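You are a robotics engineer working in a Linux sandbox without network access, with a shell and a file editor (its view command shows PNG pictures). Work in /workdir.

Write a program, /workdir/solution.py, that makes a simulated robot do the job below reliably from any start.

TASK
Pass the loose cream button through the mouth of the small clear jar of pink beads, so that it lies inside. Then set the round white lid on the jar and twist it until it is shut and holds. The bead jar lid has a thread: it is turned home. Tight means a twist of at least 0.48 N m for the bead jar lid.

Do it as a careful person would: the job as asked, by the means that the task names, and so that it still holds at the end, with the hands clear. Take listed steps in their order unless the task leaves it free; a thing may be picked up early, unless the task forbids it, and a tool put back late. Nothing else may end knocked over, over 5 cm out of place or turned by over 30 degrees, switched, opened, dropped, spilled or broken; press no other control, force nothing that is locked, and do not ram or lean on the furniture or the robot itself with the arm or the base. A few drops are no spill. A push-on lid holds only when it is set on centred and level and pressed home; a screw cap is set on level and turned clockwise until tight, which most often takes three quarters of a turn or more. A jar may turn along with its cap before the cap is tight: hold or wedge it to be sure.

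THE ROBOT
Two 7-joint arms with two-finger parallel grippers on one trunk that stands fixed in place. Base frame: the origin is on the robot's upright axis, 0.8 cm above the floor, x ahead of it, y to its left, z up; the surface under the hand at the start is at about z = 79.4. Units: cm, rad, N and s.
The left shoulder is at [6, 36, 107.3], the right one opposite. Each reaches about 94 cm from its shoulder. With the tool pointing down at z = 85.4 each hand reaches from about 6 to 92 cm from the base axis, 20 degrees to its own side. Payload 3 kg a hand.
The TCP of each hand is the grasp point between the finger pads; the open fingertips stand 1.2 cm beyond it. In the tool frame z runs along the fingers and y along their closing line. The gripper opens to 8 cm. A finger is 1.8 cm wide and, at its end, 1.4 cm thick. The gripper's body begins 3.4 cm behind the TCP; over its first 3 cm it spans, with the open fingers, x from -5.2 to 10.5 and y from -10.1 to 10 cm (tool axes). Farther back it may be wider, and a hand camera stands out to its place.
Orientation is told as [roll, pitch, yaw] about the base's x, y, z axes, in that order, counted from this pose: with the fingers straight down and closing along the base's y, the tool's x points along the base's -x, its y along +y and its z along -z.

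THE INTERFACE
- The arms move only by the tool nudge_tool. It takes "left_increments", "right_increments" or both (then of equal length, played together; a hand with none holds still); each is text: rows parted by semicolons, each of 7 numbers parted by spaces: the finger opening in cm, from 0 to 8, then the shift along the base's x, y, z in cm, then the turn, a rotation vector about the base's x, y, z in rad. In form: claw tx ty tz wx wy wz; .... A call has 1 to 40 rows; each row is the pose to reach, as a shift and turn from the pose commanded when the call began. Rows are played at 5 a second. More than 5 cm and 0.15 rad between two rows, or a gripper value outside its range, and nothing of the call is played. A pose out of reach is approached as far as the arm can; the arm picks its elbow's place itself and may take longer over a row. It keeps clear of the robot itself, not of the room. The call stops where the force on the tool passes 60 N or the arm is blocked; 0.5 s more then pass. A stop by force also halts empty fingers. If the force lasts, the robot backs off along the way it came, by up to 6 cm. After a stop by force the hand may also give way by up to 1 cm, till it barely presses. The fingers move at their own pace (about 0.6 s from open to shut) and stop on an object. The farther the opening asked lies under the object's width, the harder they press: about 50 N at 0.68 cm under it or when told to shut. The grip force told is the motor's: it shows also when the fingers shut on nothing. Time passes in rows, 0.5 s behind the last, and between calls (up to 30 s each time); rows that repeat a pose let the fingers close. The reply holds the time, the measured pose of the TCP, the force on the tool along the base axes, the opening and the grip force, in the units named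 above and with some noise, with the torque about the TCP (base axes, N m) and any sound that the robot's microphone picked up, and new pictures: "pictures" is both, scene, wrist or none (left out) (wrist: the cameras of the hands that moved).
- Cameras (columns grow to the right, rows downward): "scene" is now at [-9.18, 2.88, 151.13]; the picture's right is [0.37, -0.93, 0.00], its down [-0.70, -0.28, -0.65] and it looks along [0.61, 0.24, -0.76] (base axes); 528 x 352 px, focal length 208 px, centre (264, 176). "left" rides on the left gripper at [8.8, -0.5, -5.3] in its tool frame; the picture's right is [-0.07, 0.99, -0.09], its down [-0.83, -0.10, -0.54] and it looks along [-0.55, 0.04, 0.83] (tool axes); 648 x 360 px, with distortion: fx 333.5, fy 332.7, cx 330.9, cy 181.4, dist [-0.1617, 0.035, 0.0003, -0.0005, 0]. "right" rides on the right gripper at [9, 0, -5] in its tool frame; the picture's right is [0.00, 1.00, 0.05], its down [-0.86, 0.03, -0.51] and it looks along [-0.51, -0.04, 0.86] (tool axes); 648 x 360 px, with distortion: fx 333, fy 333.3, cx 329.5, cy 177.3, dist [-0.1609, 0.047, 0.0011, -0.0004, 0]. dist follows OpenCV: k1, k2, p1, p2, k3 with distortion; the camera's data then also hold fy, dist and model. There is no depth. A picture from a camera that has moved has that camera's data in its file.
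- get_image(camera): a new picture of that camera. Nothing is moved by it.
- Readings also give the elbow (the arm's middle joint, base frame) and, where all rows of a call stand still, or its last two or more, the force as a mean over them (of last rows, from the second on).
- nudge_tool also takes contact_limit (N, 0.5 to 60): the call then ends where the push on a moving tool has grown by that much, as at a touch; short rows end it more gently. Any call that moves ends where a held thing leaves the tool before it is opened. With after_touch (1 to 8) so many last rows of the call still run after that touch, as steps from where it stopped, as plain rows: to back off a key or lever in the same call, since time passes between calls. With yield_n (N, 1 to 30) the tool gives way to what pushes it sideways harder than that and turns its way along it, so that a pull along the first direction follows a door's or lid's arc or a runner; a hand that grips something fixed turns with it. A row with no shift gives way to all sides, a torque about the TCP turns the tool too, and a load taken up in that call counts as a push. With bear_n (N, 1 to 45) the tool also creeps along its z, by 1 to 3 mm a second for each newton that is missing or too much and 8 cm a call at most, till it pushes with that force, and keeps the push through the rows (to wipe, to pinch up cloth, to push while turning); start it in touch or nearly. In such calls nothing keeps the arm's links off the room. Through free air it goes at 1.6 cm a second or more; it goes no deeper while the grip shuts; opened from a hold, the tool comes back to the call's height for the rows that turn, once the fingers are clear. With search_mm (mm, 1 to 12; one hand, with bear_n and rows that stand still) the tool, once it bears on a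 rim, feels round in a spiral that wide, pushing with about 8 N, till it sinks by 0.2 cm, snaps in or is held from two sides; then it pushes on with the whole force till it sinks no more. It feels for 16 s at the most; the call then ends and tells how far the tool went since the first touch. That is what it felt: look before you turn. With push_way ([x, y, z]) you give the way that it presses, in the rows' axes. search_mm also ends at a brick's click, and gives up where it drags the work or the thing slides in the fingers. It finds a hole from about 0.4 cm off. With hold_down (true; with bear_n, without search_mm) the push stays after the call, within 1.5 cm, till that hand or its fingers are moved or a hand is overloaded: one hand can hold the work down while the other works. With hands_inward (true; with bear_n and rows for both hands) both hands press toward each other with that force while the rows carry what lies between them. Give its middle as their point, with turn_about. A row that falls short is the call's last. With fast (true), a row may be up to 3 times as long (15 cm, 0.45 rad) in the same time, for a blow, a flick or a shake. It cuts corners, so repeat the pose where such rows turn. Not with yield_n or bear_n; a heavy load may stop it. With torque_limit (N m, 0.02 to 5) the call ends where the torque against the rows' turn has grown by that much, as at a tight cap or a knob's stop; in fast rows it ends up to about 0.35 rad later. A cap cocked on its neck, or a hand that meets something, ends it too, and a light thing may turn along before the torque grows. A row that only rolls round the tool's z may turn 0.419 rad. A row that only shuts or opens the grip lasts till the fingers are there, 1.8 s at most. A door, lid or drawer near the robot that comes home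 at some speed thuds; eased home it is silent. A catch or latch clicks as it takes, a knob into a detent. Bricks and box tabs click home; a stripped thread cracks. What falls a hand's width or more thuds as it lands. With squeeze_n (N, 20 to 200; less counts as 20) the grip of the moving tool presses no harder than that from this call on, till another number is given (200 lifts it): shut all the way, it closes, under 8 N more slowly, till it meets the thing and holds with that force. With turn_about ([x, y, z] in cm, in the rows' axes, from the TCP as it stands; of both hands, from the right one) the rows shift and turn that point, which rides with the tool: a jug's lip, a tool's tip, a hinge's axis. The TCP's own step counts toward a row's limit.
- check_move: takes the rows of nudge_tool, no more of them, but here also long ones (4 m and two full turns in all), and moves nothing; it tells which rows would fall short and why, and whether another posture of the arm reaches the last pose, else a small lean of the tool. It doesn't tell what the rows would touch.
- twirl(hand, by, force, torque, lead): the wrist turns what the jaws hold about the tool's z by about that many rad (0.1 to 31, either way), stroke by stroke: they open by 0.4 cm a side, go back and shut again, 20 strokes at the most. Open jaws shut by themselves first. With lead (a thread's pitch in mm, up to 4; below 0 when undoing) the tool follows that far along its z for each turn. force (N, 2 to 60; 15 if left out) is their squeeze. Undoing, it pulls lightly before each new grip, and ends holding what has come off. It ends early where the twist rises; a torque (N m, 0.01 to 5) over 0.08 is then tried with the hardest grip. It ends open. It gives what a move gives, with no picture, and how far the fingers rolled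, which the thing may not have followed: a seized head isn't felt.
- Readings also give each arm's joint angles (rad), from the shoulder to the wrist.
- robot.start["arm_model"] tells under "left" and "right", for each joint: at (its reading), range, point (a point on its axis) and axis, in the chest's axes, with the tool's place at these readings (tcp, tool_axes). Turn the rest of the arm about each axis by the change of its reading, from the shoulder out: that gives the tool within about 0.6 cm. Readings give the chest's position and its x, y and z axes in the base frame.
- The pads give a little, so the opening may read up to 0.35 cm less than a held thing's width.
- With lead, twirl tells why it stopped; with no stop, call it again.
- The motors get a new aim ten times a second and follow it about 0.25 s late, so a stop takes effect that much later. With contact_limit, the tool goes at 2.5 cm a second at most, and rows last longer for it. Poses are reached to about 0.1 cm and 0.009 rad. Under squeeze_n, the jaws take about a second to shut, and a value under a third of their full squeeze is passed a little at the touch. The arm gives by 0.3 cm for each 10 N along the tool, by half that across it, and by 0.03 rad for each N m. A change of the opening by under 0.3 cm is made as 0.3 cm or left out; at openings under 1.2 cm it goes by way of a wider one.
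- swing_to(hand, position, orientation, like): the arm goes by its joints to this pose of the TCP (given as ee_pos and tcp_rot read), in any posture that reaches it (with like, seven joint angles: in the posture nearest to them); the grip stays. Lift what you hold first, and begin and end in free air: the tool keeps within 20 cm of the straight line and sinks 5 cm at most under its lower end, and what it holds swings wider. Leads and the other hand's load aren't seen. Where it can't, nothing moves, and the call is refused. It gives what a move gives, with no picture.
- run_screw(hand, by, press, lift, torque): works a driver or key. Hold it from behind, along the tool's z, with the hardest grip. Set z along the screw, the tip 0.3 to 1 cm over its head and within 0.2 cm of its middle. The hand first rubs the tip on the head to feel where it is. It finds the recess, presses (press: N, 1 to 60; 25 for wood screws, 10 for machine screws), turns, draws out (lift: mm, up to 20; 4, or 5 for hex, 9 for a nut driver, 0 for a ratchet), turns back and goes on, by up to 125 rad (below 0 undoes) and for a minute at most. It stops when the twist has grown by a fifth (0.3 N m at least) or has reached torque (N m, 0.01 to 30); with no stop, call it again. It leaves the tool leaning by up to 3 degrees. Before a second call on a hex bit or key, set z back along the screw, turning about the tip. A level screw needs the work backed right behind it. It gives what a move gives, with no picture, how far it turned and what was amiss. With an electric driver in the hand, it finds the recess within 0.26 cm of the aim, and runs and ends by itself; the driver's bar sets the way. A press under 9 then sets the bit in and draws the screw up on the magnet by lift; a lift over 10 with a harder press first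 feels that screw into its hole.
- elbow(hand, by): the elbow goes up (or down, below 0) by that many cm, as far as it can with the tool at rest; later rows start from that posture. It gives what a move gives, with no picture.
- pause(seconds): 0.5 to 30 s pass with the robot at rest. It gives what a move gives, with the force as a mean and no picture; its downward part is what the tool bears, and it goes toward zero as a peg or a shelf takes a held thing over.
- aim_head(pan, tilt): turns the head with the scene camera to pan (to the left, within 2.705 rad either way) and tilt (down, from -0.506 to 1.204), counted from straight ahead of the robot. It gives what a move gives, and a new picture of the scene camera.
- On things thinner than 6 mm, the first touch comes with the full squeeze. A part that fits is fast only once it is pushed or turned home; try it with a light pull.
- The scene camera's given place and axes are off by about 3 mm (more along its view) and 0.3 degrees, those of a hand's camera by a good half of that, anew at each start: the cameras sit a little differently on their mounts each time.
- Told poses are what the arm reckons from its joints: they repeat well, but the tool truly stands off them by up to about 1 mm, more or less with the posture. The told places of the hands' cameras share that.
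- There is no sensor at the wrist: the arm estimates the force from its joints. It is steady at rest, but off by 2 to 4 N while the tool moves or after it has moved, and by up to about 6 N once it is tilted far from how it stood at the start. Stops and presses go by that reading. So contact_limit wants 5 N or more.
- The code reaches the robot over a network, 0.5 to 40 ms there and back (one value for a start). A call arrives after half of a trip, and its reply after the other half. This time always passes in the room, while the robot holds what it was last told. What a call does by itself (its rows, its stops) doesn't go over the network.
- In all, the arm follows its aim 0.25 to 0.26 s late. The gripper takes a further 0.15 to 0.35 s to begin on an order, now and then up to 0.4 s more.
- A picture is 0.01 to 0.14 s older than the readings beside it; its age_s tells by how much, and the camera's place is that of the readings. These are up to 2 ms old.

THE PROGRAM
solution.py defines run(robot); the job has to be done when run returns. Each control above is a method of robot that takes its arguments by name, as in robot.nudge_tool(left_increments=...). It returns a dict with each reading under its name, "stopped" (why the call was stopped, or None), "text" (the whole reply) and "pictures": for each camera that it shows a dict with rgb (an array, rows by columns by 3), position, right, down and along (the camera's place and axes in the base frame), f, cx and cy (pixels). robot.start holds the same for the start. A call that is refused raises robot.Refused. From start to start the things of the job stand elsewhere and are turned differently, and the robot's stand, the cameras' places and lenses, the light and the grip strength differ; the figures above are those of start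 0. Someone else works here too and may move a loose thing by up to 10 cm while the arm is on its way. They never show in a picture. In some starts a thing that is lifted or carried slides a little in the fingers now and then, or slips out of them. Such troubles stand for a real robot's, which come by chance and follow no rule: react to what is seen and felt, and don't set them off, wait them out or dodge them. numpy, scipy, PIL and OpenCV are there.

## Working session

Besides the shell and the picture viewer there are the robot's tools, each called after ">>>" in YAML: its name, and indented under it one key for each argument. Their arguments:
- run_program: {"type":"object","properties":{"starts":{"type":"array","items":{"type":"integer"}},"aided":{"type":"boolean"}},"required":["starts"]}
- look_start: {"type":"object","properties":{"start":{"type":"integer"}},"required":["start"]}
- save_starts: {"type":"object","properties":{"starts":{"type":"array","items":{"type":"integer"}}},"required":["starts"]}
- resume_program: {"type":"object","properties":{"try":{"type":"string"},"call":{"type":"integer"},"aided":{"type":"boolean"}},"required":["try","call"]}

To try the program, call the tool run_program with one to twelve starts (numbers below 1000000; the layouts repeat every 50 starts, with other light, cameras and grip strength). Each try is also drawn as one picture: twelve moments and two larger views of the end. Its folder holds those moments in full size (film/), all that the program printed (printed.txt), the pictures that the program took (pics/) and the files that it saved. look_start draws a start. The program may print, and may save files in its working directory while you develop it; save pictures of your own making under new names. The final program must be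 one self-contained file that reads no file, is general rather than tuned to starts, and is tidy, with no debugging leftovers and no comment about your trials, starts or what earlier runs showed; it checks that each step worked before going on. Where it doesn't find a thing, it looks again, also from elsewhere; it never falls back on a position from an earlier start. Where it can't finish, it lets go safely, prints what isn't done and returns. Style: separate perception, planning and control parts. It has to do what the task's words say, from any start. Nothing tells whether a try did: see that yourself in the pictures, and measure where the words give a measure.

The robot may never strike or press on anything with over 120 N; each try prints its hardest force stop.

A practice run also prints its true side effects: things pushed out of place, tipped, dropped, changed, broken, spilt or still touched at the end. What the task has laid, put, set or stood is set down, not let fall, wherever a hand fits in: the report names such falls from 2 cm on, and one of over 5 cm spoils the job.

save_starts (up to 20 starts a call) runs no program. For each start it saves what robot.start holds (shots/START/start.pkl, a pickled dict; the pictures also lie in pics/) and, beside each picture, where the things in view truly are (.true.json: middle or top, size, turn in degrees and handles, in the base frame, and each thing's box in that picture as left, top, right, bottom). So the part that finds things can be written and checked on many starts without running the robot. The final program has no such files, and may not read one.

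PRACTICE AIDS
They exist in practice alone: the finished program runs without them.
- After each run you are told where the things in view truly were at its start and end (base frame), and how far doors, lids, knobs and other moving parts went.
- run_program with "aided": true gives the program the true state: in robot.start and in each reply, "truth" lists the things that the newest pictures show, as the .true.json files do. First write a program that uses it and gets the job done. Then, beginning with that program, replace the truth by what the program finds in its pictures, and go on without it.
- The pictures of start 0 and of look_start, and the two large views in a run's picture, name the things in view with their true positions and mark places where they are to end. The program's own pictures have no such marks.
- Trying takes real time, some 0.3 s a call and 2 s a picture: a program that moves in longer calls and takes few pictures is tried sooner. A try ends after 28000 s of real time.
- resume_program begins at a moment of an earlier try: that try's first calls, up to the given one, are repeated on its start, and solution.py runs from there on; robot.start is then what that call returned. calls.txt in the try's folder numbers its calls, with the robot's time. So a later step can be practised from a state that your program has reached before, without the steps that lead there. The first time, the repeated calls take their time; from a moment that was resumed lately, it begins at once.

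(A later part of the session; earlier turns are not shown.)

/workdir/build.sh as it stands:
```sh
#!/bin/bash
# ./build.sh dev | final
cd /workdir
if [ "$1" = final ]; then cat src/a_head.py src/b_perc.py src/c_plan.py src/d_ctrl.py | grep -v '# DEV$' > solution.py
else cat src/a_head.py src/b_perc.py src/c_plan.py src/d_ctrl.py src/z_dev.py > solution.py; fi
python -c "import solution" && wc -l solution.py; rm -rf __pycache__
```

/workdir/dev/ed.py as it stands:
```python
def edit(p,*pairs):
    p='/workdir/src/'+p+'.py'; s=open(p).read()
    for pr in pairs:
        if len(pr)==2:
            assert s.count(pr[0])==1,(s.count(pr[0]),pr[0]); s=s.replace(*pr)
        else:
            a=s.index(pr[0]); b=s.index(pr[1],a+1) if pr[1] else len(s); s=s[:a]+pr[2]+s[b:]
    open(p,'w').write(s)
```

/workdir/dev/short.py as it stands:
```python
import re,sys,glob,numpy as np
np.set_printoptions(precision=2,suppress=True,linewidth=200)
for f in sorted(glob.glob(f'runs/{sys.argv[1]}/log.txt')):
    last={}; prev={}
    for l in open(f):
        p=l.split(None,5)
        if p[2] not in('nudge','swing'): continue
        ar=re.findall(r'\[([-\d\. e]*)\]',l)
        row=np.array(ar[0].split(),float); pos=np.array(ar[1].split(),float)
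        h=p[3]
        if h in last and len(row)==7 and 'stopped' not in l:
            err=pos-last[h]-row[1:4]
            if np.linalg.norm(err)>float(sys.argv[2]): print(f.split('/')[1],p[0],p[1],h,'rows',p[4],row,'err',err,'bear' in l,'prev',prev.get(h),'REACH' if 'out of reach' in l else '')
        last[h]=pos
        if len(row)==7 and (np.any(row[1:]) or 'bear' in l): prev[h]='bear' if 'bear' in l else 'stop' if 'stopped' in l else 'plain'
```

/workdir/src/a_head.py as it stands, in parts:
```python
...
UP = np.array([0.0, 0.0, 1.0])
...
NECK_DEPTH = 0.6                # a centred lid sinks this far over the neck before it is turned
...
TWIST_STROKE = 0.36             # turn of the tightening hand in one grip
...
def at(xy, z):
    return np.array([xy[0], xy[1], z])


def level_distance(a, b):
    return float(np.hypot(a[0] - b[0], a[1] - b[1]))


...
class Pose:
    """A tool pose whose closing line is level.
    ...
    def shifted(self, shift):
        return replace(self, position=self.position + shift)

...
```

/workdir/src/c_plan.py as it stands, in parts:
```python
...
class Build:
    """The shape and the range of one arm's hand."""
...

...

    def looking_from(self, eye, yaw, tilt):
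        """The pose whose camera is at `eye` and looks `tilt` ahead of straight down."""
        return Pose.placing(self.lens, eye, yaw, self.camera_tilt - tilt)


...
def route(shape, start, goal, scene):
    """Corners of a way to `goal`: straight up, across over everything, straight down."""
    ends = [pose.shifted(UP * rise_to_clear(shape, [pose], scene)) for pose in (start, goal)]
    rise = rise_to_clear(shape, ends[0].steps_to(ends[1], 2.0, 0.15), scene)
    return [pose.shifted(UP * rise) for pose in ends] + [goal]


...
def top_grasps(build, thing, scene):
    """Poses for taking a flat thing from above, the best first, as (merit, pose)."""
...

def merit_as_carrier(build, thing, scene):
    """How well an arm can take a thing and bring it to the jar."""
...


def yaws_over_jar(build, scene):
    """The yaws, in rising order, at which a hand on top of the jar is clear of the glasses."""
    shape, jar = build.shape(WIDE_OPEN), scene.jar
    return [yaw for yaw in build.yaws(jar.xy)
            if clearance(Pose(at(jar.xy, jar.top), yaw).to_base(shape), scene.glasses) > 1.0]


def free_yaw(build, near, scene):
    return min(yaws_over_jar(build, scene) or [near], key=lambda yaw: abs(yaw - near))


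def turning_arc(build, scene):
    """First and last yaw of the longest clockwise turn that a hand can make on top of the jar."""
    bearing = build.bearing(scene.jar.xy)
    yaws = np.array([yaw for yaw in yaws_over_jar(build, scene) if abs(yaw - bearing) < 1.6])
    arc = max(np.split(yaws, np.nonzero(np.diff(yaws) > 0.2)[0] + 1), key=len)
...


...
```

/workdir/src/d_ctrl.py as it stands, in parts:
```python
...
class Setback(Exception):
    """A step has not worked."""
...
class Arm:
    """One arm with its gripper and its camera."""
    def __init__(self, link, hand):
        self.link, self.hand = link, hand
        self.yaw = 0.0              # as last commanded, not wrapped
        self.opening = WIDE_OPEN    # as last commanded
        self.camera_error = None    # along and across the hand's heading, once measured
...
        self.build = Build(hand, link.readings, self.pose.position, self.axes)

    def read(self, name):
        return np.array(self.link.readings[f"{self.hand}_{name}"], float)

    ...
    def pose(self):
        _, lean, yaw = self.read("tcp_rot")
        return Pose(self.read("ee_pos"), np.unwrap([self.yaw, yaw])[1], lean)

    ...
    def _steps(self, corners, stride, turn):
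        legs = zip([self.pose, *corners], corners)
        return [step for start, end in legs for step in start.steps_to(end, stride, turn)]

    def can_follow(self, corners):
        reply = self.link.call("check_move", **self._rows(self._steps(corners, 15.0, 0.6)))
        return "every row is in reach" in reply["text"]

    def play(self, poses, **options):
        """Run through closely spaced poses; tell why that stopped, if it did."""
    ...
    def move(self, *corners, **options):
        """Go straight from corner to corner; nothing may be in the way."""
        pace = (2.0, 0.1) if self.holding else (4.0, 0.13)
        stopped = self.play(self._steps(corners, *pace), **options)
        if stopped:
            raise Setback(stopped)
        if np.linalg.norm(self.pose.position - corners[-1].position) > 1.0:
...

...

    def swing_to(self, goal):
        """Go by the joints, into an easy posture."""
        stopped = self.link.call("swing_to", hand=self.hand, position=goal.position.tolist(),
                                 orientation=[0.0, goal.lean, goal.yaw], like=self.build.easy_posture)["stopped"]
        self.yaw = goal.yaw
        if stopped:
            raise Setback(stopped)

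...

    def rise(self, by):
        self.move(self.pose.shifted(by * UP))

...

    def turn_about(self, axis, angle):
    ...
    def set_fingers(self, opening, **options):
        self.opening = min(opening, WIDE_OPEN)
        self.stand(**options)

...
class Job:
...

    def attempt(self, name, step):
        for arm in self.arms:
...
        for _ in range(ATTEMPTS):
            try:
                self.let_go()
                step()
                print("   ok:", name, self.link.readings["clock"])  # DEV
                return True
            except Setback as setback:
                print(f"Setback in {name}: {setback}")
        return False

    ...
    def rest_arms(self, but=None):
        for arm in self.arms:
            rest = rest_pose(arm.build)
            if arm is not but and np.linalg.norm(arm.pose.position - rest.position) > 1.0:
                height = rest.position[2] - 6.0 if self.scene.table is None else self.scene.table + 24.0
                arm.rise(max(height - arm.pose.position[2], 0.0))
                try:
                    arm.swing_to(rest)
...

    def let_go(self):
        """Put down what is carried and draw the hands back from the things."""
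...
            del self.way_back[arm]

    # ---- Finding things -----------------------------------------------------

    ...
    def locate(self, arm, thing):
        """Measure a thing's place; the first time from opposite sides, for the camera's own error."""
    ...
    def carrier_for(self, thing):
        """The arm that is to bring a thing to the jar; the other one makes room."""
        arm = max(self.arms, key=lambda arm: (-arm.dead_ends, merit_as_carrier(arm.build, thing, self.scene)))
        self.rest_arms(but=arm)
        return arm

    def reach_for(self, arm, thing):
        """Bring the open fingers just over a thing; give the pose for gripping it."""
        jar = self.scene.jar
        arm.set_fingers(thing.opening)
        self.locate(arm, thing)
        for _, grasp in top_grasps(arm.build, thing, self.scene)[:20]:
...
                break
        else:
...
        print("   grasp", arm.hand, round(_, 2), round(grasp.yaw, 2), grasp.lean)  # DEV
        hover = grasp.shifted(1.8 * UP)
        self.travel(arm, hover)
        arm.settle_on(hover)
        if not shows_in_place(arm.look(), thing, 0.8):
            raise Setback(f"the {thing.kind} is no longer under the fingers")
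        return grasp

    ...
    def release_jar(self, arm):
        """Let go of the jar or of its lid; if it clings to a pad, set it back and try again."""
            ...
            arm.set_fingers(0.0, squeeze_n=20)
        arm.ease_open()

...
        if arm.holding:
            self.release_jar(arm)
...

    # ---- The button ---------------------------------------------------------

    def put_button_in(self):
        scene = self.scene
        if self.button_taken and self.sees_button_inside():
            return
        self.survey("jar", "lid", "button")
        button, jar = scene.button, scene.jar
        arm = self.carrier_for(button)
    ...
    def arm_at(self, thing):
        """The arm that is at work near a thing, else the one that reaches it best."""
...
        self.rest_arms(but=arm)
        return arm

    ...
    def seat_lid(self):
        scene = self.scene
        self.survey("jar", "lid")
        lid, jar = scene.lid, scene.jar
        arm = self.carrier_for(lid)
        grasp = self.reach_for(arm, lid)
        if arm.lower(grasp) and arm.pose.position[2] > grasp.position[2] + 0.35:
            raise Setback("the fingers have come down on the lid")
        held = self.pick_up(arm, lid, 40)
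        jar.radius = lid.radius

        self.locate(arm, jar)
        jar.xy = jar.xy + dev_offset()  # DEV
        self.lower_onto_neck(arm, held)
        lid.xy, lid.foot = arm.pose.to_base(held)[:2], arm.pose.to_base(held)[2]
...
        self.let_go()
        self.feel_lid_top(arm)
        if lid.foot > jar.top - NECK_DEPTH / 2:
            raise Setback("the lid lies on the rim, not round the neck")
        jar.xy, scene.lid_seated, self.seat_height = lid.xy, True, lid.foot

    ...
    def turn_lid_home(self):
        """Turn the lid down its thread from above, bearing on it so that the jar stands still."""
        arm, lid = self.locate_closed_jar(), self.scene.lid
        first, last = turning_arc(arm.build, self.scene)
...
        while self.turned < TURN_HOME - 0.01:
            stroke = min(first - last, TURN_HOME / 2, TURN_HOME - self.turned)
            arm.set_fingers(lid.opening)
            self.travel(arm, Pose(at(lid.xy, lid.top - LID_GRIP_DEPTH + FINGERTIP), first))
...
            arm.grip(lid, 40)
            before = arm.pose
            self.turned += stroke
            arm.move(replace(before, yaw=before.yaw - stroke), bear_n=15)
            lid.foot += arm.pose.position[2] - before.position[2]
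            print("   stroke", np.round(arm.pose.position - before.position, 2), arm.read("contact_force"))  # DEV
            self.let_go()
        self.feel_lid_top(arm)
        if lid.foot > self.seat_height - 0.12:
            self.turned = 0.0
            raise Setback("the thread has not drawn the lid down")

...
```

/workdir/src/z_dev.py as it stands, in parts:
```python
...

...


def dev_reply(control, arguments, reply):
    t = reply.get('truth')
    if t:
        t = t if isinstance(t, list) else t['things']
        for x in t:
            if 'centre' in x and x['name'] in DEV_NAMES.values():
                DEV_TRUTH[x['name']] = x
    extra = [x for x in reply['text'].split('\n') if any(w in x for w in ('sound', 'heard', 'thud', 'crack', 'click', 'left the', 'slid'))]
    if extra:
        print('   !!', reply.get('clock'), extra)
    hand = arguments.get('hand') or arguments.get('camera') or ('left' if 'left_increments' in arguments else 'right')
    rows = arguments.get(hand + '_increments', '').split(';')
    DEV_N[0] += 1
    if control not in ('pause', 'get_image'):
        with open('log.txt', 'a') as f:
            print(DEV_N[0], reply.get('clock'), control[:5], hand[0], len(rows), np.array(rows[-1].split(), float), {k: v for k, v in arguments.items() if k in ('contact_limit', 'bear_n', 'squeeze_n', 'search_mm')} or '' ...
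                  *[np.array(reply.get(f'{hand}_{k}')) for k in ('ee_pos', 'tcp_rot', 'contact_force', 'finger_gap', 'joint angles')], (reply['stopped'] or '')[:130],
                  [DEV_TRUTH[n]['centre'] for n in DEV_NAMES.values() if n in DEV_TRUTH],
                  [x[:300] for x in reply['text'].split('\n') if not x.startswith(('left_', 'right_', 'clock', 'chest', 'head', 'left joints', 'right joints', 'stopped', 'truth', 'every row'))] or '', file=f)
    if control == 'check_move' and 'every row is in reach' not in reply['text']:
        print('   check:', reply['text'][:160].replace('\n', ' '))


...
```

```bash
cd /workdir
python - <<'E'
exec(open('/workdir/dev/ed.py').read())
edit('a_head',
 ("TURN_HOME = 5.0                 # a little over three quarters of a turn","TURN_HOME = 4.4                 # nearly three quarters of a turn; the rest is done with the jar held"))
edit('c_plan',
 ('''def merit_as_carrier''','''def yaws_over_jar''','''def merit_as_carrier(build, thing, scene):
    """How well an arm can take a thing and bring it to the jar."""
    grasps = top_grasps(build, thing, scene)
    return (grasps[0][0] if grasps else -3.0) - build.strain(np.linspace(thing.xy, scene.jar.xy, 12))


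'''),
 ('''    def stretch(self, *things):''','''    def looking_from''','''    def strain(self, places):
        """How ill it suits the arm to work over these places: too far out, or too close in."""
        reach = np.linalg.norm(np.atleast_2d(places) - self.shoulder[:2], axis=1)
        return 0.02 * reach.max() + 0.5 * max(reach.max() - 72.0, 0.0) + 0.5 * max(33.0 - reach.min(), 0.0)

'''),
 ('''    return (arc[-1], arc[0]) if len(arc) > 3 else None''','''    return (arc[-1], arc[0]) if len(arc) else (bearing, bearing)'''),
)
edit('d_ctrl',
 ('''        self.build = Build(hand, link''','''        self.dead_ends = 0          # places that it could not reach in the present step
        self.build = Build(hand, link'''),
 ('''            raise Setback(f"the {self.hand} hand falls short of its goal")''','''            raise self.dead_end("falls short of its goal")

    def dead_end(self, why):
        self.dead_ends += 1
        return Setback(f"the {self.hand} hand {why}")'''),
 ('''    def rise(self, by):
        self.move(self.pose.shifted(by * UP))
''','''    def rise(self, by):
        self.move(self.pose.shifted(by * UP))

    def end_press(self):
        """Take back the arm's aim, which a press leaves up to a centimetre below the hand."""
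        self.play([self.pose.shifted(UP)])
'''),
 ('''    def attempt(self, name, step):
''','''    def attempt(self, name, step):
        for arm in self.arms:
            arm.dead_ends = 0
'''),
 ('''                arm.swing_to(rest)
''','''                try:
                    arm.swing_to(rest)
                except Setback:
                    arm.move(rest)
'''),
 ('''        while self.way_back:
            self.way_back.popitem()[1]()
''','''        for arm in reversed(list(self.way_back)):
            self.way_back[arm]()
            del self.way_back[arm]
'''),
 ('''key=lambda arm: merit_as_carrier(arm.build, thing, self.scene))''','''key=lambda arm: (-arm.dead_ends, merit_as_carrier(arm.build, thing, self.scene)))'''),
 ('''            if arm.can_follow(self.route(arm, grasp)):
                break
        else:
            raise Setback(f"the {arm.hand} hand has no way to grip the {thing.kind}")
''','''            on_jar = Pose(at(jar.xy, jar.top), free_yaw(arm.build, grasp.yaw, self.scene))
            if arm.can_follow(self.route(arm, grasp) + self.route(arm, on_jar, start=grasp)):
                break
        else:
            raise arm.dead_end(f"has no way to bring the {thing.kind} to the jar")
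'''),
 ('''        arm.set_fingers(thing.opening)
        self.locate(arm, thing)
''','''        jar = self.scene.jar
        arm.set_fingers(thing.opening)
        self.locate(arm, thing)
'''),
 ('''        arm = min(self.arms, key=lambda arm: (level_distance(arm.pose.position, thing.xy) > 12.0,
                                              arm.build.stretch(thing)))''','''        arm = min(self.arms, key=lambda arm: (arm.dead_ends, level_distance(arm.pose.position, thing.xy) > 12.0,
                                              arm.build.strain(thing.xy)))'''),
 ('''    # ---- The button ----''','''    def release_lid(self, arm):
        if arm.holding:
            self.release_jar(arm)
        arm.end_press()

    # ---- The button ----'''),
 ('''        del self.way_back[arm]
        self.release_jar(arm)
''','''        self.way_back[arm] = lambda: self.release_lid(arm)
        self.let_go()
'''),
 ('''            self.way_back[arm] = lambda: self.release_jar(arm)
''','''            self.way_back[arm] = lambda: self.release_lid(arm)
'''),
 ('''        while self.turned < TURN_HOME - 0.01:
''','''        if first - last < 0.3:
            raise arm.dead_end("has no room to turn the lid")
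        while self.turned < TURN_HOME - 0.01:
'''),
 ('''self._steps(corners, 15.0, 0.45)''','''self._steps(corners, 15.0, 0.6)'''),
)
edit('z_dev',
 ('''def dev_reply(''','''import builtins
def print(*a, **k):
    if 'file' in k:
        return builtins.print(*a, **k)
    with open('dev.txt', 'a') as f:
        builtins.print(*a, **k, file=f)
    if isinstance(a[0], str) and (a[0][0].isalpha() or a[0].startswith('   !!')):
        builtins.print(*a, **k)


def dev_reply('''))
E
./build.sh dev
```

```text
1335 solution.py
```

>>> run_program:
  starts: [53,1,13,14,17,30]
  aided: true

```text
start 53: the program ran to its end; ended at 356 s after 240 calls; force stops 0; side effects: none; picture: runs/022_start53/film.png
truly, at the start (base frame, cm): button middle [27.7, 22.0, 80.5], turned 26.0 degrees; bead jar middle [27.2, -2.5, 83.8], turned -83.0 degrees; bead jar lid middle [39.6, -27.5, 81.0], turned -123.0 degrees; month stamp case spine middle [73.7, -18.8, 81.8], turned to -0.0 degrees (shut 0.0, open 90.0); grid paper pad middle [66.5, -8.4, 80.8], turned -96.0 degrees; sailboat stamp middle [73.4, -11.8, 82.1], turned 43.0 degrees; December stamp middle [71.7, -10.1, 81.5], turned -137.0 degrees; apple stamp middle [77.4, -16.0, 82.1], turned 43.0 degrees; season stamp sheet middle [78.8, -14.1, 82.2], turned 43.0 degrees; month stamp case middle [78.9, -14.0, 82.2], turned 43.0 degrees; craft mat middle [75.7, -11.5, 80.5], turned -96.0 degrees; kite stamp middle [81.0, -19.8, 82.1], turned 43.0 degrees; month stamp sheet middle [78.7, -14.1, 81.3], turned -137.0 degrees; cardstock liner middle [78.7, -14.1, 81.1], turned -137.0 degrees; month stamp case sleeve middle [78.8, -14.0, 81.0], turned to 0.0 degrees (shut 0.0, open 5.0); month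 stamp case lid middle [79.2, -13.7, 81.3], turned to -0.0 degrees (shut 0.0, open 90.0)
truly, at the end (base frame, cm): bead jar top [27.3, -2.5, 80.8], turned -84.0 degrees; bead jar middle [27.3, -2.5, 83.8], turned -84.0 degrees; tumbler middle [43.7, 44.5, 85.5], turned 115.0 degrees; stamp positioner lid middle [55.1, -54.2, 81.6], turned to -0.0 degrees (shut 0.0, open 174.0); round greeting stamp middle [55.7, -52.7, 81.1], turned 84.0 degrees; stamp positioner middle [55.9, -54.3, 80.9], turned -96.0 degrees; red ink pad lid middle [49.9, -70.3, 81.9], turned to -0.0 degrees (shut 0.0, open 118.0)
truly, parts that move: month stamp case spine turns from 0 (shut) to 90 (open) degrees: -0 at the start, -0 to -0 on the way, -0 at the end; month stamp case sleeve turns from 0 (shut) to 5 (open) degrees: 0 at the start, 0 to 0 on the way, 0 at the end; month stamp case lid turns from 0 (shut) to 90 (open) degrees: -0 at the start, -0 to -0 on the way, -0 at the end; stamp positioner lid turns from 0 (shut) to 174 (open) degrees: -0 at the start, -0 to -0 on the way, -0 at the end; red ink pad lid turns from 0 (shut) to 118 (open) degrees: -0 at the start, -0 to -0 on the way, -0 at the end; garden stamp case spine turns from 0 (shut) to 90 (open) degrees: 90 at the start, 90 to 90 on the way, 90 at the end; tea stamp case sleeve turns from 0 (shut) to 5 (open) degrees: -0 at the start, -0 to -0 on the way, -0 at the end; tea stamp case lid turns from 0 (shut) to 90 (open) degrees: -0 at the start, -0 to -0 on the way, -0 at the end
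Setback in putting the button into the jar: the right hand falls short of its goal
Setback in putting the button into the jar: the button is no longer under the fingers
The lid is tightened with 0.99 N m.
The job is done.

start 1: the program ran to its end; ended at 313 s after 214 calls; force stops 0; side effects: none; picture: runs/022_start1/film.png
truly, at the start (base frame, cm): button middle [62.2, -3.3, 71.1], turned 158.0 degrees; bead jar top [62.2, -8.4, 71.3], turned 126.0 degrees; bead jar middle [62.2, -8.4, 74.0], turned 126.0 degrees; bead jar lid middle [58.7, -20.1, 71.4], turned -87.0 degrees; stamp positioner lid middle [70.8, -43.4, 72.0], turned to -0.0 degrees (shut 0.0, open 174.0); round greeting stamp middle [71.3, -42.1, 71.6], turned 84.0 degrees; stamp positioner middle [71.6, -43.5, 71.4], turned -96.0 degrees; garden stamp case middle [80.3, 33.9, 71.4], turned -94.0 degrees; grid paper pad middle [80.9, -2.9, 71.3], turned -96.0 degrees; tea stamp case sleeve middle [89.4, 9.7, 72.8], turned to -0.0 degrees (shut 0.0, open 5.0); tea stamp case lid middle [89.3, 9.2, 72.6], turned to -0.0 degrees (shut 0.0, open 90.0); red ink pad lid middle [66.3, -57.6, 72.3], turned to -0.0 degrees (shut 0.0, open 118.0); tea stamp case spine middle [90.0, 15.8, 72.1], turned to -0.0 degrees (shut 0.0, open 90.0); tea stamp case middle [89.4, 9.6, 71.8], turned -96.0 degrees; red ink pad middle [66.4, -57.6, 71.5], turned -87.0 degrees
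truly, at the end (base frame, cm): button middle [62.2, -8.0, 73.8], turned 161.0 degrees; bead jar top [62.3, -8.3, 71.3], turned 118.0 degrees; bead jar middle [62.3, -8.3, 74.0], turned 118.0 degrees
truly, parts that move: stamp positioner lid turns from 0 (shut) to 174 (open) degrees: -0 at the start, -0 to -0 on the way, -0 at the end; tea stamp case sleeve turns from 0 (shut) to 5 (open) degrees: -0 at the start, -0 to -0 on the way, -0 at the end; tea stamp case lid turns from 0 (shut) to 90 (open) degrees: -0 at the start, -0 to -0 on the way, -0 at the end; red ink pad lid turns from 0 (shut) to 118 (open) degrees: -0 at the start, -0 to -0 on the way, -0 at the end; tea stamp case spine turns from 0 (shut) to 90 (open) degrees: -0 at the start, -0 to -0 on the way, -0 at the end; month stamp case spine turns from 0 (shut) to 90 (open) degrees: -0 at the start, -0 to -0 on the way, -0 at the end; month stamp case sleeve turns from 0 (shut) to 5 (open) degrees: 0 at the start, 0 to 0 on the way, 0 at the end; month stamp case lid turns from 0 (shut) to 90 (open) degrees: -0 at the start, -0 to -0 on the way, -0 at the end
The lid is tightened with 0.96 N m.
The job is done.

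start 13: the program ran to its end; ended at 304 s after 207 calls; force stops 0; side effects: none; picture: runs/022_start13/film.png
truly, at the start (base frame, cm): button middle [46.1, -7.2, 81.8], turned 114.0 degrees; bead jar top [62.3, 0.2, 82.0], turned -89.0 degrees; bead jar middle [62.3, 0.2, 85.1], turned -89.0 degrees; tumbler middle [54.8, -27.9, 86.9], turned -56.0 degrees; bead jar lid middle [52.3, -16.4, 82.2], turned -112.0 degrees; grid paper pad middle [80.8, 10.7, 82.0], turned -84.0 degrees; tea stamp case sleeve middle [87.5, 26.9, 83.8], turned to -0.0 degrees (shut 0.0, open 5.0); tea stamp case lid middle [87.6, 26.4, 83.5], turned to -0.0 degrees (shut 0.0, open 90.0); tea stamp case middle [87.5, 26.8, 82.6], turned -84.0 degrees; tea stamp case spine middle [86.7, 34.0, 83.0], turned to -0.0 degrees (shut 0.0, open 90.0)
truly, at the end (base frame, cm): button middle [62.8, -0.4, 84.9], turned 43.0 degrees; bead jar top [62.6, 0.1, 82.0], turned -92.0 degrees; bead jar middle [62.6, 0.1, 85.1], turned -92.0 degrees; tumbler middle [54.8, -27.9, 86.9], turned -56.0 degrees
truly, parts that move: tea stamp case sleeve turns from 0 (shut) to 5 (open) degrees: -0 at the start, -0 to -0 on the way, -0 at the end; tea stamp case lid turns from 0 (shut) to 90 (open) degrees: -0 at the start, -0 to -0 on the way, -0 at the end; tea stamp case spine turns from 0 (shut) to 90 (open) degrees: -0 at the start, -0 to -0 on the way, -0 at the end; red ink pad lid turns from 0 (shut) to 118 (open) degrees: -0 at the start, -0 to -0 on the way, -0 at the end; stamp positioner lid turns from 0 (shut) to 174 (open) degrees: -0 at the start, -0 to -0 on the way, -0 at the end; blue ink pad lid turns from 0 (shut) to 118 (open) degrees: -0 at the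 start, -0 to -0 on the way, -0 at the end; month stamp case spine turns from 0 (shut) to 90 (open) degrees: -0 at the start, -0 to -0 on the way, -0 at the end; month stamp case sleeve turns from 0 (shut) to 5 (open) degrees: 0 at the start, 0 to 0 on the way, 0 at the end
The lid is tightened with 0.87 N m.
The job is done.

start 14: the program ran to its end; ended at 220 s after 165 calls; force stops 0; side effects: none; picture: runs/022_start14/film.png
truly, at the start (base frame, cm): button middle [56.6, -11.1, 73.6], turned -78.0 degrees; bead jar top [60.9, 17.9, 73.8], turned 46.0 degrees; bead jar middle [60.9, 17.9, 76.5], turned 46.0 degrees; bead jar lid middle [61.8, -20.1, 74.0], turned -98.0 degrees; garden stamp case middle [76.9, 40.7, 73.9], turned -84.0 degrees; garden stamp case spine middle [76.2, 47.9, 73.7], turned to 90.0 degrees (shut 0.0, open 90.0); tea stamp case spine middle [89.9, 24.1, 74.7], turned to -0.0 degrees (shut 0.0, open 90.0); tea stamp case sleeve middle [90.4, 17.7, 75.3], turned to -0.0 degrees (shut 0.0, open 5.0); tea stamp case lid middle [90.4, 17.2, 75.1], turned to -0.0 degrees (shut 0.0, open 90.0); tea stamp case middle [90.4, 17.6, 74.3], turned -86.0 degrees; grid paper pad middle [83.9, 3.5, 73.8], turned -86.0 degrees
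truly, at the end (base frame, cm): button middle [60.9, 18.1, 76.5], turned -144.0 degrees; bead jar top [61.1, 18.0, 73.8], turned 46.0 degrees; bead jar middle [61.1, 18.0, 76.5], turned 46.0 degrees
truly, parts that move: garden stamp case spine turns from 0 (shut) to 90 (open) degrees: 90 at the start, 90 to 90 on the way, 90 at the end; tea stamp case spine turns from 0 (shut) to 90 (open) degrees: -0 at the start, -0 to -0 on the way, -0 at the end; tea stamp case sleeve turns from 0 (shut) to 5 (open) degrees: -0 at the start, -0 to -0 on the way, -0 at the end; tea stamp case lid turns from 0 (shut) to 90 (open) degrees: -0 at the start, -0 to -0 on the way, -0 at the end; garden stamp case sleeve turns from 0 (shut) to 5 (open) degrees: -0 at the start, -0 to -0 on the way, -0 at the end; garden stamp case lid turns from 0 (shut) to 90 (open) degrees: 90 at the start, 90 to 90 on the way, 90 at the end; month stamp case spine turns from 0 (shut) to 90 (open) degrees: -0 at the start, -0 to -0 on the way, -0 at the end; stamp positioner lid turns from 0 (shut) to 174 (open) degrees: -0 at the start, -0 to -0 on the way, -0 at the end
Setback in turning the lid home: nudge_tool was refused: row 1 steps farther than a row can; nothing moved
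Setback in turning the lid home: nudge_tool was refused: row 1 steps farther than a row can; nothing moved
Setback in turning the lid home: nudge_tool was refused: row 1 steps farther than a row can; nothing moved
Setback in turning the lid home: nudge_tool was refused: row 1 steps farther than a row can; nothing moved
Setback in turning the lid home: nudge_tool was refused: row 1 steps farther than a row can; nothing moved
Setback in turning the lid home: nudge_tool was refused: row 1 steps farther than a row can; nothing moved
Setback in turning the lid home: nudge_tool was refused: row 1 steps farther than a row can; nothing moved
Setback in turning the lid home: nudge_tool was refused: row 1 steps farther than a row can; nothing moved
Setback in taking the hands away: the right hand falls short of its goal
Setback in taking the hands away: the right hand falls short of its goal
Setback in taking the hands away: the right hand falls short of its goal
Setback in taking the hands away: the right hand falls short of its goal
Not done: turning the lid home, tightening the lid

start 17: the program ran to its end; ended at 328 s after 226 calls; force stops 0; side effects: none; picture: runs/022_start17/film.png
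truly, at the start (base frame, cm): button middle [39.3, 17.8, 80.9], turned 96.0 degrees; bead jar top [44.2, -16.5, 81.1], turned 110.0 degrees; bead jar middle [44.2, -16.5, 84.2], turned 110.0 degrees; bead jar lid middle [50.5, -9.0, 81.3], turned -111.0 degrees; tumbler middle [53.0, 31.7, 85.7], turned -99.0 degrees; grid paper pad middle [80.1, 5.5, 81.1], turned -86.0 degrees; tea stamp case sleeve middle [87.2, 21.1, 82.9], turned to -0.0 degrees (shut 0.0, open 5.0); tea stamp case lid middle [87.2, 20.6, 82.6], turned to -0.0 degrees (shut 0.0, open 90.0); tea stamp case middle [87.2, 21.0, 81.7], turned -86.0 degrees; round greeting stamp middle [77.1, -39.9, 81.5], turned 94.0 degrees; stamp positioner lid middle [76.9, -41.5, 81.9], turned to -0.0 degrees (shut 0.0, open 174.0); gift tag stamp middle [90.5, 6.8, 81.8], turned -127.0 degrees; stamp positioner middle [77.7, -41.5, 81.3], turned -86.0 degrees; tea stamp case spine middle [86.6, 28.1, 82.1], turned to -0.0 degrees (shut 0.0, open 90.0); craft mat middle [89.7, 4.1, 80.8], turned -86.0 degrees; month stamp case spine middle [89.1, -3.5, 82.1], turned to -0.0 degrees (shut 0.0, open 90.0)
truly, at the end (base frame, cm): button middle [45.4, -15.9, 83.9], turned 136.0 degrees; bead jar top [44.4, -16.6, 81.1], turned 91.0 degrees; bead jar middle [44.4, -16.6, 84.2], turned 91.0 degrees; tumbler middle [53.0, 31.7, 85.7], turned -99.0 degrees; bead jar lid middle [44.4, -16.6, 87.3], turned -114.0 degrees
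truly, parts that move: tea stamp case sleeve turns from 0 (shut) to 5 (open) degrees: -0 at the start, -0 to -0 on the way, -0 at the end; tea stamp case lid turns from 0 (shut) to 90 (open) degrees: -0 at the start, -0 to -0 on the way, -0 at the end; stamp positioner lid turns from 0 (shut) to 174 (open) degrees: -0 at the start, -0 to -0 on the way, -0 at the end; tea stamp case spine turns from 0 (shut) to 90 (open) degrees: -0 at the start, -0 to -0 on the way, -0 at the end; month stamp case spine turns from 0 (shut) to 90 (open) degrees: -0 at the start, -0 to -0 on the way, -0 at the end; red ink pad lid turns from 0 (shut) to 118 (open) degrees: -0 at the start, -0 to -0 on the way, -0 at the end; garden stamp case spine turns from 0 (shut) to 90 (open) degrees: 90 at the start, 90 to 90 on the way, 90 at the end; blue ink pad lid turns from 0 (shut) to 118 (open) degrees: -0 at the start, -0 to -0 on the way, -0 at the end
The lid is tightened with 0.73 N m.
The job is done.

start 30: the program ran to its end; ended at 341 s after 237 calls; force stops 0; side effects: none; picture: runs/022_start30/film.png
truly, at the start (base frame, cm): button middle [56.9, 16.9, 82.6], turned -148.0 degrees; bead jar top [64.6, 26.5, 82.8], turned 47.0 degrees; bead jar middle [64.6, 26.5, 86.0], turned 47.0 degrees; bead jar lid middle [55.8, -10.7, 83.1], turned -141.0 degrees; tumbler middle [51.5, 36.5, 87.7], turned -42.0 degrees; grid paper pad middle [88.4, 6.3, 82.8], turned -91.0 degrees; round greeting stamp middle [80.7, -41.8, 83.2], turned 83.0 degrees; stamp positioner lid middle [80.0, -43.4, 83.6], turned to -0.0 degrees (shut 0.0, open 174.0); month stamp case spine middle [96.6, -3.8, 83.9], turned to -0.0 degrees (shut 0.0, open 90.0); stamp positioner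 middle [80.9, -43.5, 83.0], turned -97.0 degrees; sailboat stamp middle [95.7, 3.4, 84.2], turned 48.0 degrees
truly, at the end (base frame, cm): bead jar top [64.8, 26.2, 82.8], turned 36.0 degrees; bead jar middle [64.8, 26.2, 86.0], turned 36.0 degrees; tumbler middle [51.5, 36.5, 87.7], turned -42.0 degrees
truly, parts that move: stamp positioner lid turns from 0 (shut) to 174 (open) degrees: -0 at the start, -0 to -0 on the way, -0 at the end; month stamp case spine turns from 0 (shut) to 90 (open) degrees: -0 at the start, -0 to -0 on the way, -0 at the end; red ink pad lid turns from 0 (shut) to 118 (open) degrees: -0 at the start, -0 to -0 on the way, -0 at the end; blue ink pad lid turns from 0 (shut) to 118 (open) degrees: -0 at the start, -0 to -0 on the way, -0 at the end; garden stamp case spine turns from 0 (shut) to 90 (open) degrees: 90 at the start, 90 to 90 on the way, 90 at the end; tea stamp case sleeve turns from 0 (shut) to 5 (open) degrees: -0 at the start, -0 to -0 on the way, -0 at the end; tea stamp case lid turns from 0 (shut) to 90 (open) degrees: -0 at the start, -0 to -0 on the way, -0 at the end; garden stamp case sleeve turns from 0 (shut) to 5 (open) degrees: -0 at the start, -0 to -0 on the way, -0 at the end
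Setback in putting the button into the jar: the button is no longer under the fingers
The lid is tightened with 0.82 N m.
The job is done.
```

```bash
cd /workdir && awk '$2>150' runs/022_start14/log.txt | cut -c1-420 | tail -32; grep REACH -c /dev/null; grep 'out of reach' runs/022_start53/log.txt | cut -c1-600; grep -h -A1 plan runs/022_*/dev.txt | grep plan;  grep -h '^-\?0\.' runs/022_*/dev.txt
```

```text
110 163.1 nudge r 20 [ 1.5   0.04  0.01 -2.9  -0.    0.   -0.  ] {'contact_limit': 6.0} -> [61.09 18.03 81.62] [-0.   -0.01 -0.8 ] [-1.3  0.3  0.4] 1.48 [ 0.68  1.06  0.16  1.08 -0.17  1.02  1.65] stopped in row 12 (right hand): the force on the tool changed by as much as was asked; the commanded pose now lies on the row's li [[61.1, 18.0, 79.7], [60.9, 18.1, 76.5], [61.1, 18.0, 76.5]] 
111 164.0 nudge r 1 [ 1.5  0.   0.   1.   0.  -0.   0. ]  -> [61.06 18.01 82.56] [-0.   -0.01 -0.8 ] [-1.1 -0.3  1.8] 1.48 [ 0.68  1.04  0.16  1.09 -0.17  1.03  1.65]  [[61.1, 18.0, 79.7], [60.9, 18.1, 76.5], [61.1, 18.0, 76.5]] 
112 165.5 nudge r 5 [ 1.5   4.22 -5.1   1.86  0.27  0.26 -0.  ]  -> [65.3  12.85 84.46] [ 0.01  0.37 -0.8 ] [0.1 0.5 0.7] 1.48 [0.41 1.07 0.35 1.04 0.07 1.12 1.35]  [[61.1, 18.0, 79.7], [60.9, 18.1, 76.5], [61.1, 18.0, 76.5]] 
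115 168.4 nudge r 3 [6.73 0.   0.   0.   0.   0.   0.  ]  -> [65.28 12.86 84.44] [ 0.01  0.37 -0.8 ] [0.  0.9 0.9] 6.7 [0.41 1.07 0.34 1.04 0.07 1.12 1.36]  [[61.1, 18.0, 79.7], [60.9, 18.1, 76.5], [61.1, 18.0, 76.5]] 
116 170.1 nudge r 20 [ 6.73 -3.17  3.98 -0.24  0.14 -0.34  2.37]  -> [64.37 13.64 84.47] [-0.01  0.3  -0.23] [0.8 0.3 0.5] 6.7 [ 0.56  1.33  0.32  0.49 -0.08  1.53  0.91]  [[61.1, 18.0, 79.7], [60.9, 18.1, 76.5], [61.1, 18.0, 76.5]] ['right hand out of reach, approached as far as the arm can: row 6 (row 6: the arm is stretched; short by 0.3 cm and 0.07 rad)']
117 172.1 nudge r 7 [ 6.73  0.97 -0.59 -0.05  0.04  0.06 -0.56]  -> [65.37 12.98 84.41] [-0.    0.37 -0.8 ] [-0.3 -0.1  1.1] 6.7 [0.46 1.07 0.27 1.01 0.14 1.14 1.33]  [[61.1, 18.0, 79.7], [60.9, 18.1, 76.5], [61.1, 18.0, 76.5]] 
120 174.3 nudge r 3 [6.73 0.   0.   0.   0.   0.   0.  ]  -> [65.35 13.   84.39] [-0.    0.37 -0.8 ] [-0.3 -0.1  0.9] 6.7 [0.46 1.07 0.27 1.01 0.14 1.14 1.33]  [[61.1, 18.0, 79.7], [60.9, 18.1, 76.5], [61.1, 18.0, 76.5]] 
121 176.1 nudge r 20 [ 6.73 -3.24  3.88 -0.19  0.14 -0.33  2.37]  -> [64.43 13.89 84.3 ] [ 0.01  0.3  -0.23] [-1.8  0.4 -0.3] 6.7 [ 0.57  1.33  0.27  0.49 -0.03  1.52  0.89]  [[61.1, 18.0, 79.7], [60.9, 18.1, 76.5], [61.1, 18.0, 76.5]] ['right hand out of reach, approached as far as the arm can: row 6 (row 6: the arm is stretched; short by 0.3 cm and 0.07 rad)']
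122 178.1 nudge r 7 [ 6.73  0.89 -0.84  0.12  0.03  0.06 -0.56]  -> [65.36 12.98 84.46] [-0.    0.37 -0.8 ] [-1.   1.1  1.9] 6.7 [0.46 1.07 0.26 1.01 0.15 1.15 1.33]  [[61.1, 18.0, 79.7], [60.9, 18.1, 76.5], [61.1, 18.0, 76.5]] 
125 180.3 nudge r 3 [6.73 0.   0.   0.   0.   0.   0.  ]  -> [65.35 12.99 84.46] [-0.    0.37 -0.8 ] [-0.9  1.2  1.8] 6.7 [0.47 1.07 0.26 1.01 0.15 1.15 1.33]  [[61.1, 18.0, 79.7], [60.9, 18.1, 76.5], [61.1, 18.0, 76.5]] 
126 182.1 nudge r 20 [ 6.73 -3.22  3.9  -0.26  0.15 -0.33  2.37]  -> [64.48 13.81 84.39] [ 0.    0.3  -0.23] [-1.   0.2  1. ] 6.7 [ 0.57  1.34  0.27  0.48 -0.03  1.52  0.89]  [[61.1, 18.0, 79.7], [60.9, 18.1, 76.5], [61.1, 18.0, 76.5]] ['right hand out of reach, approached as far as the arm can: row 6 (row 6: the arm is stretched; short by 0.2 cm and 0.07 rad)']
127 184.1 nudge r 7 [ 6.73  0.86 -0.74  0.03  0.03  0.06 -0.57]  -> [65.27 13.08 84.43] [ 0.    0.37 -0.8 ] [-1.7  2.9  0.8] 6.7 [0.46 1.07 0.26 1.02 0.15 1.13 1.33]  [[61.1, 18.0, 79.7], [60.9, 18.1, 76.5], [61.1, 18.0, 76.5]] 
130 186.3 nudge r 3 [6.72 0.   0.   0.   0.   0.   0.  ]  -> [65.26 13.1  84.44] [ 0.    0.37 -0.8 ] [-1.7  3.   0.5] 6.7 [0.46 1.07 0.26 1.02 0.15 1.13 1.33]  [[61.1, 18.0, 79.7], [60.9, 18.1, 76.5], [61.1, 18.0, 76.5]] 
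131 188.0 nudge r 20 [ 6.72 -3.16  3.82 -0.24  0.14 -0.33  2.37]  -> [64.58 13.84 84.32] [ 0.    0.31 -0.28] [-0.6  1.4  0.2] 6.7 [ 0.57  1.35  0.26  0.47 -0.    1.52  0.93]  [[61.1, 18.0, 79.7], [60.9, 18.1, 76.5], [61.1, 18.0, 76.5]] ['right hand out of reach, approached as far as the arm can: row 6 (row 6: the arm is stretched; short by 0.2 cm and 0.105 rad)']
132 189.8 nudge r 6 [ 6.72  0.75 -0.76  0.1   0.03  0.05 -0.52]  -> [65.3  13.09 84.46] [-0.01  0.36 -0.8 ] [0.7 0.7 0.1] 6.7 [0.48 1.07 0.24 1.   0.16 1.15 1.33]  [[61.1, 18.0, 79.7], [60.9, 18.1, 76.5], [61.1, 18.0, 76.5]] 
135 192.1 nudge r 3 [6.72 0.   0.   0.   0.   0.   0.  ]  -> [65.29 13.09 84.44] [-0.01  0.36 -0.79] [0.8 0.6 0.1] 6.7 [0.48 1.07 0.24 1.   0.16 1.16 1.32]  [[61.1, 18.0, 79.7], [60.9, 18.1, 76.5], [61.1, 18.0, 76.5]] 
136 193.8 nudge r 20 [ 6.72 -3.19  3.82 -0.24  0.15 -0.32  2.37]  -> [64.45 13.94 84.35] [ 0.    0.29 -0.23] [-0.3 -2.5  0.7] 6.7 [ 0.58  1.35  0.24  0.46 -0.01  1.53  0.89]  [[61.1, 18.0, 79.7], [60.9, 18.1, 76.5], [61.1, 18.0, 76.5]] ['right hand out of reach, approached as far as the arm can: row 6 (row 6: the arm is stretched; short by 0.2 cm and 0.07 rad)']
137 195.8 nudge r 7 [ 6.72  0.87 -0.87  0.07  0.03  0.07 -0.57]  -> [65.27 13.06 84.48] [ 0.    0.37 -0.8 ] [-0.5  3.7  0.8] 6.7 [0.47 1.06 0.25 1.03 0.17 1.13 1.33]  [[61.1, 18.0, 79.7], [60.9, 18.1, 76.5], [61.1, 18.0, 76.5]] 
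140 198.0 nudge r 3 [6.73 0.   0.   0.   0.   0.   0.  ]  -> [65.26 13.05 84.47] [ 0.    0.37 -0.8 ] [-0.7  3.5  0.8] 6.7 [0.47 1.06 0.25 1.03 0.17 1.13 1.32]  [[61.1, 18.0, 79.7], [60.9, 18.1, 76.5], [61.1, 18.0, 76.5]] 
141 199.8 nudge r 20 [ 6.73 -3.16  3.84 -0.27  0.14 -0.33  2.37]  -> [64.49 13.82 84.4 ] [ 0.    0.31 -0.27] [0.4 1.6 1.3] 6.7 [ 0.57  1.34  0.26  0.48 -0.    1.52  0.92]  [[61.1, 18.0, 79.7], [60.9, 18.1, 76.5], [61.1, 18.0, 76.5]] ['right hand out of reach, approached as far as the arm can: row 6 (row 6: the arm is stretched; short by 0.2 cm and 0.105 rad)']
142 201.8 nudge r 7 [ 6.73  0.84 -0.76  0.02  0.03  0.05 -0.53]  -> [65.39 12.99 84.46] [ 0.    0.37 -0.8 ] [-2.4  0.7  0.4] 6.7 [0.49 1.06 0.21 1.02 0.2  1.14 1.31]  [[61.1, 18.0, 79.7], [60.9, 18.1, 76.5], [61.1, 18.0, 76.5]] 
145 204.0 nudge r 3 [6.73 0.   0.   0.   0.   0.   0.  ]  -> [65.37 13.01 84.44] [ 0.    0.37 -0.8 ] [-2.3  0.4  0.4] 6.7 [0.49 1.06 0.21 1.02 0.2  1.14 1.31]  [[61.1, 18.0, 79.7], [60.9, 18.1, 76.5], [61.1, 18.0, 76.5]] 
146 205.8 nudge r 20 [ 6.73 -3.24  3.88 -0.24  0.14 -0.33  2.37]  -> [64.42 13.83 84.36] [ 0.    0.3  -0.23] [-0.4  1.2 -0.1] 6.7 [0.59 1.34 0.21 0.48 0.03 1.52 0.88]  [[61.1, 18.0, 79.7], [60.9, 18.1, 76.5], [61.1, 18.0, 76.5]] ['right hand out of reach, approached as far as the arm can: row 6 (row 6: the arm is stretched; short by 0.2 cm and 0.07 rad)']
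147 207.7 nudge r 7 [ 6.73  0.91 -0.77  0.06  0.03  0.06 -0.56]  -> [65.35 13.09 84.43] [ 0.    0.37 -0.8 ] [-0.5 -1.3  0.7] 6.7 [0.48 1.07 0.24 1.01 0.18 1.14 1.32]  [[61.1, 18.0, 79.7], [60.9, 18.1, 76.5], [61.1, 18.0, 76.5]] 
150 210.0 nudge r 3 [6.73 0.   0.   0.   0.   0.   0.  ]  -> [65.35 13.09 84.44] [ 0.    0.37 -0.79] [-0.8 -1.2  0.7] 6.7 [0.48 1.07 0.24 1.01 0.17 1.15 1.32]  [[61.1, 18.0, 79.7], [60.9, 18.1, 76.5], [61.1, 18.0, 76.5]] 
151 211.7 nudge r 20 [ 6.73 -3.22  3.82 -0.24  0.14 -0.33  2.37]  -> [64.57 13.88 84.38] [ 0.01  0.3  -0.26] [-1.   0.  -0.7] 6.7 [ 0.59  1.4   0.25  0.37 -0.01  1.56  0.92]  [[61.1, 18.0, 79.7], [60.9, 18.1, 76.5], [61.1, 18.0, 76.5]] ['right hand out of reach, approached as far as the arm can: row 6 (row 6: the arm is stretched; short by 0.2 cm and 0.087 rad)']
152 212.9 nudge r 4 [ 6.73  0.    0.   13.04 -0.    0.    0.  ]  -> [64.37 13.75 90.91] [ 0.    0.31 -0.26] [ 0.2  1.1 -0.4] 6.7 [0.58 1.27 0.25 0.43 0.01 1.63 0.94]  [[61.1, 18.0, 79.7], [60.9, 18.1, 76.5], [61.1, 18.0, 76.5]] ['right hand out of reach, approached as far as the arm can: row 3 (row 3: the arm is stretched; short by 3.3 cm and 0.0 rad)']
153 213.7 nudge r 2 [ 6.73  0.    0.    6.51 -0.    0.    0.  ]  -> [64.25 13.62 92.99] [-0.01  0.3  -0.27] [-1.   0.7 -1. ] 6.7 [0.58 1.25 0.24 0.42 0.02 1.67 0.94]  [[61.1, 18.0, 79.7], [60.9, 18.1, 76.5], [61.1, 18.0, 76.5]] ['right hand out of reach, approached as far as the arm can: row 1 (row 1: the arm is stretched; short by 1.1 cm and 0.0 rad)']
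154 214.6 nudge r 2 [ 6.73  0.    0.    4.43  0.   -0.   -0.  ]  -> [64.11 13.52 95.25] [ 0.    0.3  -0.26] [ 0.   0.6 -0.5] 6.7 [0.58 1.2  0.24 0.45 0.02 1.68 0.95]  [[61.1, 18.0, 79.7], [60.9, 18.1, 76.5], [61.1, 18.0, 76.5]] ['right hand out of reach, approached as far as the arm can: row 2 (row 2: the arm is stretched; short by 2.3 cm and 0.0 rad)']
155 215.3 nudge r 1 [ 6.73  0.    0.    2.17 -0.    0.    0.  ]  -> [63.96 13.37 96.23] [ 0.    0.3  -0.26] [ 0.2 -0.2  0.5] 6.7 [0.56 1.15 0.26 0.52 0.01 1.66 0.95]  [[61.1, 18.0, 79.7], [60.9, 18.1, 76.5], [61.1, 18.0, 76.5]] ['right hand out of reach, approached as far as the arm can: row 1 (row 1: the arm is stretched; short by 1.1 cm and 0.0 rad)']
156 216.4 nudge r 1 [6.73 0.   0.   1.19 0.   0.   0.  ]  -> [63.86 13.35 97.43] [ 0.    0.3  -0.26] [-0.1 -0.3  0.5] 6.7 [0.56 1.13 0.26 0.53 0.02 1.67 0.95]  [[61.1, 18.0, 79.7], [60.9, 18.1, 76.5], [61.1, 18.0, 76.5]] 
157 220.3 swing r 1 []  -> [ 35.95 -48.06 117.97] [0. 0. 0.] [-1.8  1.9  1.8] 6.7 [-0.22 -0.76 -0.12  2.47 -0.08  1.43 -0.29]  [[61.1, 18.0, 79.7], [60.9, 18.1, 76.5], [61.1, 18.0, 76.5]] 
0
39 61.6 nudge r 8 [ 4.   -0.29 23.35  0.03  0.   -0.    0.21]  -> [22.67 13.45 91.52] [-0.    0.5   2.69] [-2.5  1.6  1.7] 4.0 [ 0.47  0.38  0.94  2.17 -0.9   1.12 -0.71]  [[39.6, -27.5, 81.0], [27.7, 22.0, 80.5], [27.2, -2.5, 83.8]] ['right hand out of reach, approached as far as the arm can: row 5 (row 5: the arm would meet the other arm; short by 3.0 cm and 0.035 rad)']
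   plan 1.96 left [ 1.57  1.17  0.45 74.56  1.57 -0.87  0.33 77.65]
   plan 1.82 left [ 1.87  1.22  0.45 85.59  1.87 -0.87  0.33 89.19]
   plan 1.85 left [ 1.57  1.22  0.45 84.73  1.57 -0.87  0.33 88.26]
   plan 0.46 right [-2.17  1.22  0.45 86.4  -2.49 -0.87  0.33 90.1 ]
   plan 1.28 left [ 1.57  1.22  0.45 84.37  1.89 -0.87  0.33 87.93]
0.00/0.15 0.05/0.09 0.08/0.13 0.08/0.20 0.07/0.25 -0.00/0.22 0.05/0.29 0.06/0.35 0.04/0.32 0.01/0.36 -0.01/0.27 -0.00/0.32 4.67 4.76 57.5 [-2.2  1.4 -0.5]
0.22/0.20 0.19/0.18 0.31/0.36 0.37/0.53 0.62/0.75 0.66/0.87 0.77/0.99 0.79/0.95 0.96/1.08 4.65 4.74 56.4 [-3.1  1.2 -0.3]
0.07/0.15 0.09/0.17 0.11/0.13 0.11/0.11 0.08/0.07 0.09/-0.05 0.09/-0.04 0.11/0.13 0.12/0.12 0.15/0.14 0.12/0.10 0.11/0.15 5.41 5.47 67.2 [-1.8  2.5  0. ]
0.37/0.48 0.59/0.77 0.66/0.86 0.87/1.06 5.41 5.5 66.6 [0.5 2.9 0.9]
-0.00/0.04 0.03/0.17 -0.00/0.13 0.03/0.13 -0.00/0.08 0.01/0.07 0.01/0.12 0.04/0.26 0.04/0.27 0.04/0.35 0.07/0.35 0.14/0.19 5.25 5.35 52.2 [ 0.7  1.5 -0.3]
0.30/0.21 0.33/0.21 0.35/0.23 0.38/0.28 0.37/0.21 0.40/0.34 0.40/0.29 0.48/0.35 0.58/0.39 0.58/0.40 0.60/0.41 0.55/0.34 0.54/0.40 0.57/0.45 0.60/0.48 0.55/0.51 0.52/0.47 0.49/0.44 0.59/0.47 0.76/0.73 5.25 5.39 51.9 [2.4 2.7 0.3]
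0.03/0.07 -0.00/0.08 0.01/-0.01 -0.00/0.11 0.03/0.05 0.01/0.03 0.04/0.10 0.04/0.14 0.07/0.20 0.05/0.15 0.03/0.00 0.06/0.18 5.45 5.5 42.7 [1.  0.8 0.1]
0.31/-0.04 0.30/0.08 0.34/0.20 0.34/0.20 0.31/0.09 0.53/0.41 0.62/0.58 0.86/0.82 5.45 5.47 43.1 [-1.5 -2.2  1.5]
0.05/0.09 0.04/0.23 0.04/0.21 0.05/0.25 0.05/0.15 0.08/0.16 0.10/0.26 0.09/0.26 0.10/0.27 0.06/0.16 0.05/0.12 0.50/0.69 5.3 5.34 65.8 [-2.8 -1.   1.2]
0.43/0.31 0.60/0.51 0.80/0.79 1.01/0.99 5.3 5.34 66.1 [-2.5  0.1  0.7]
```

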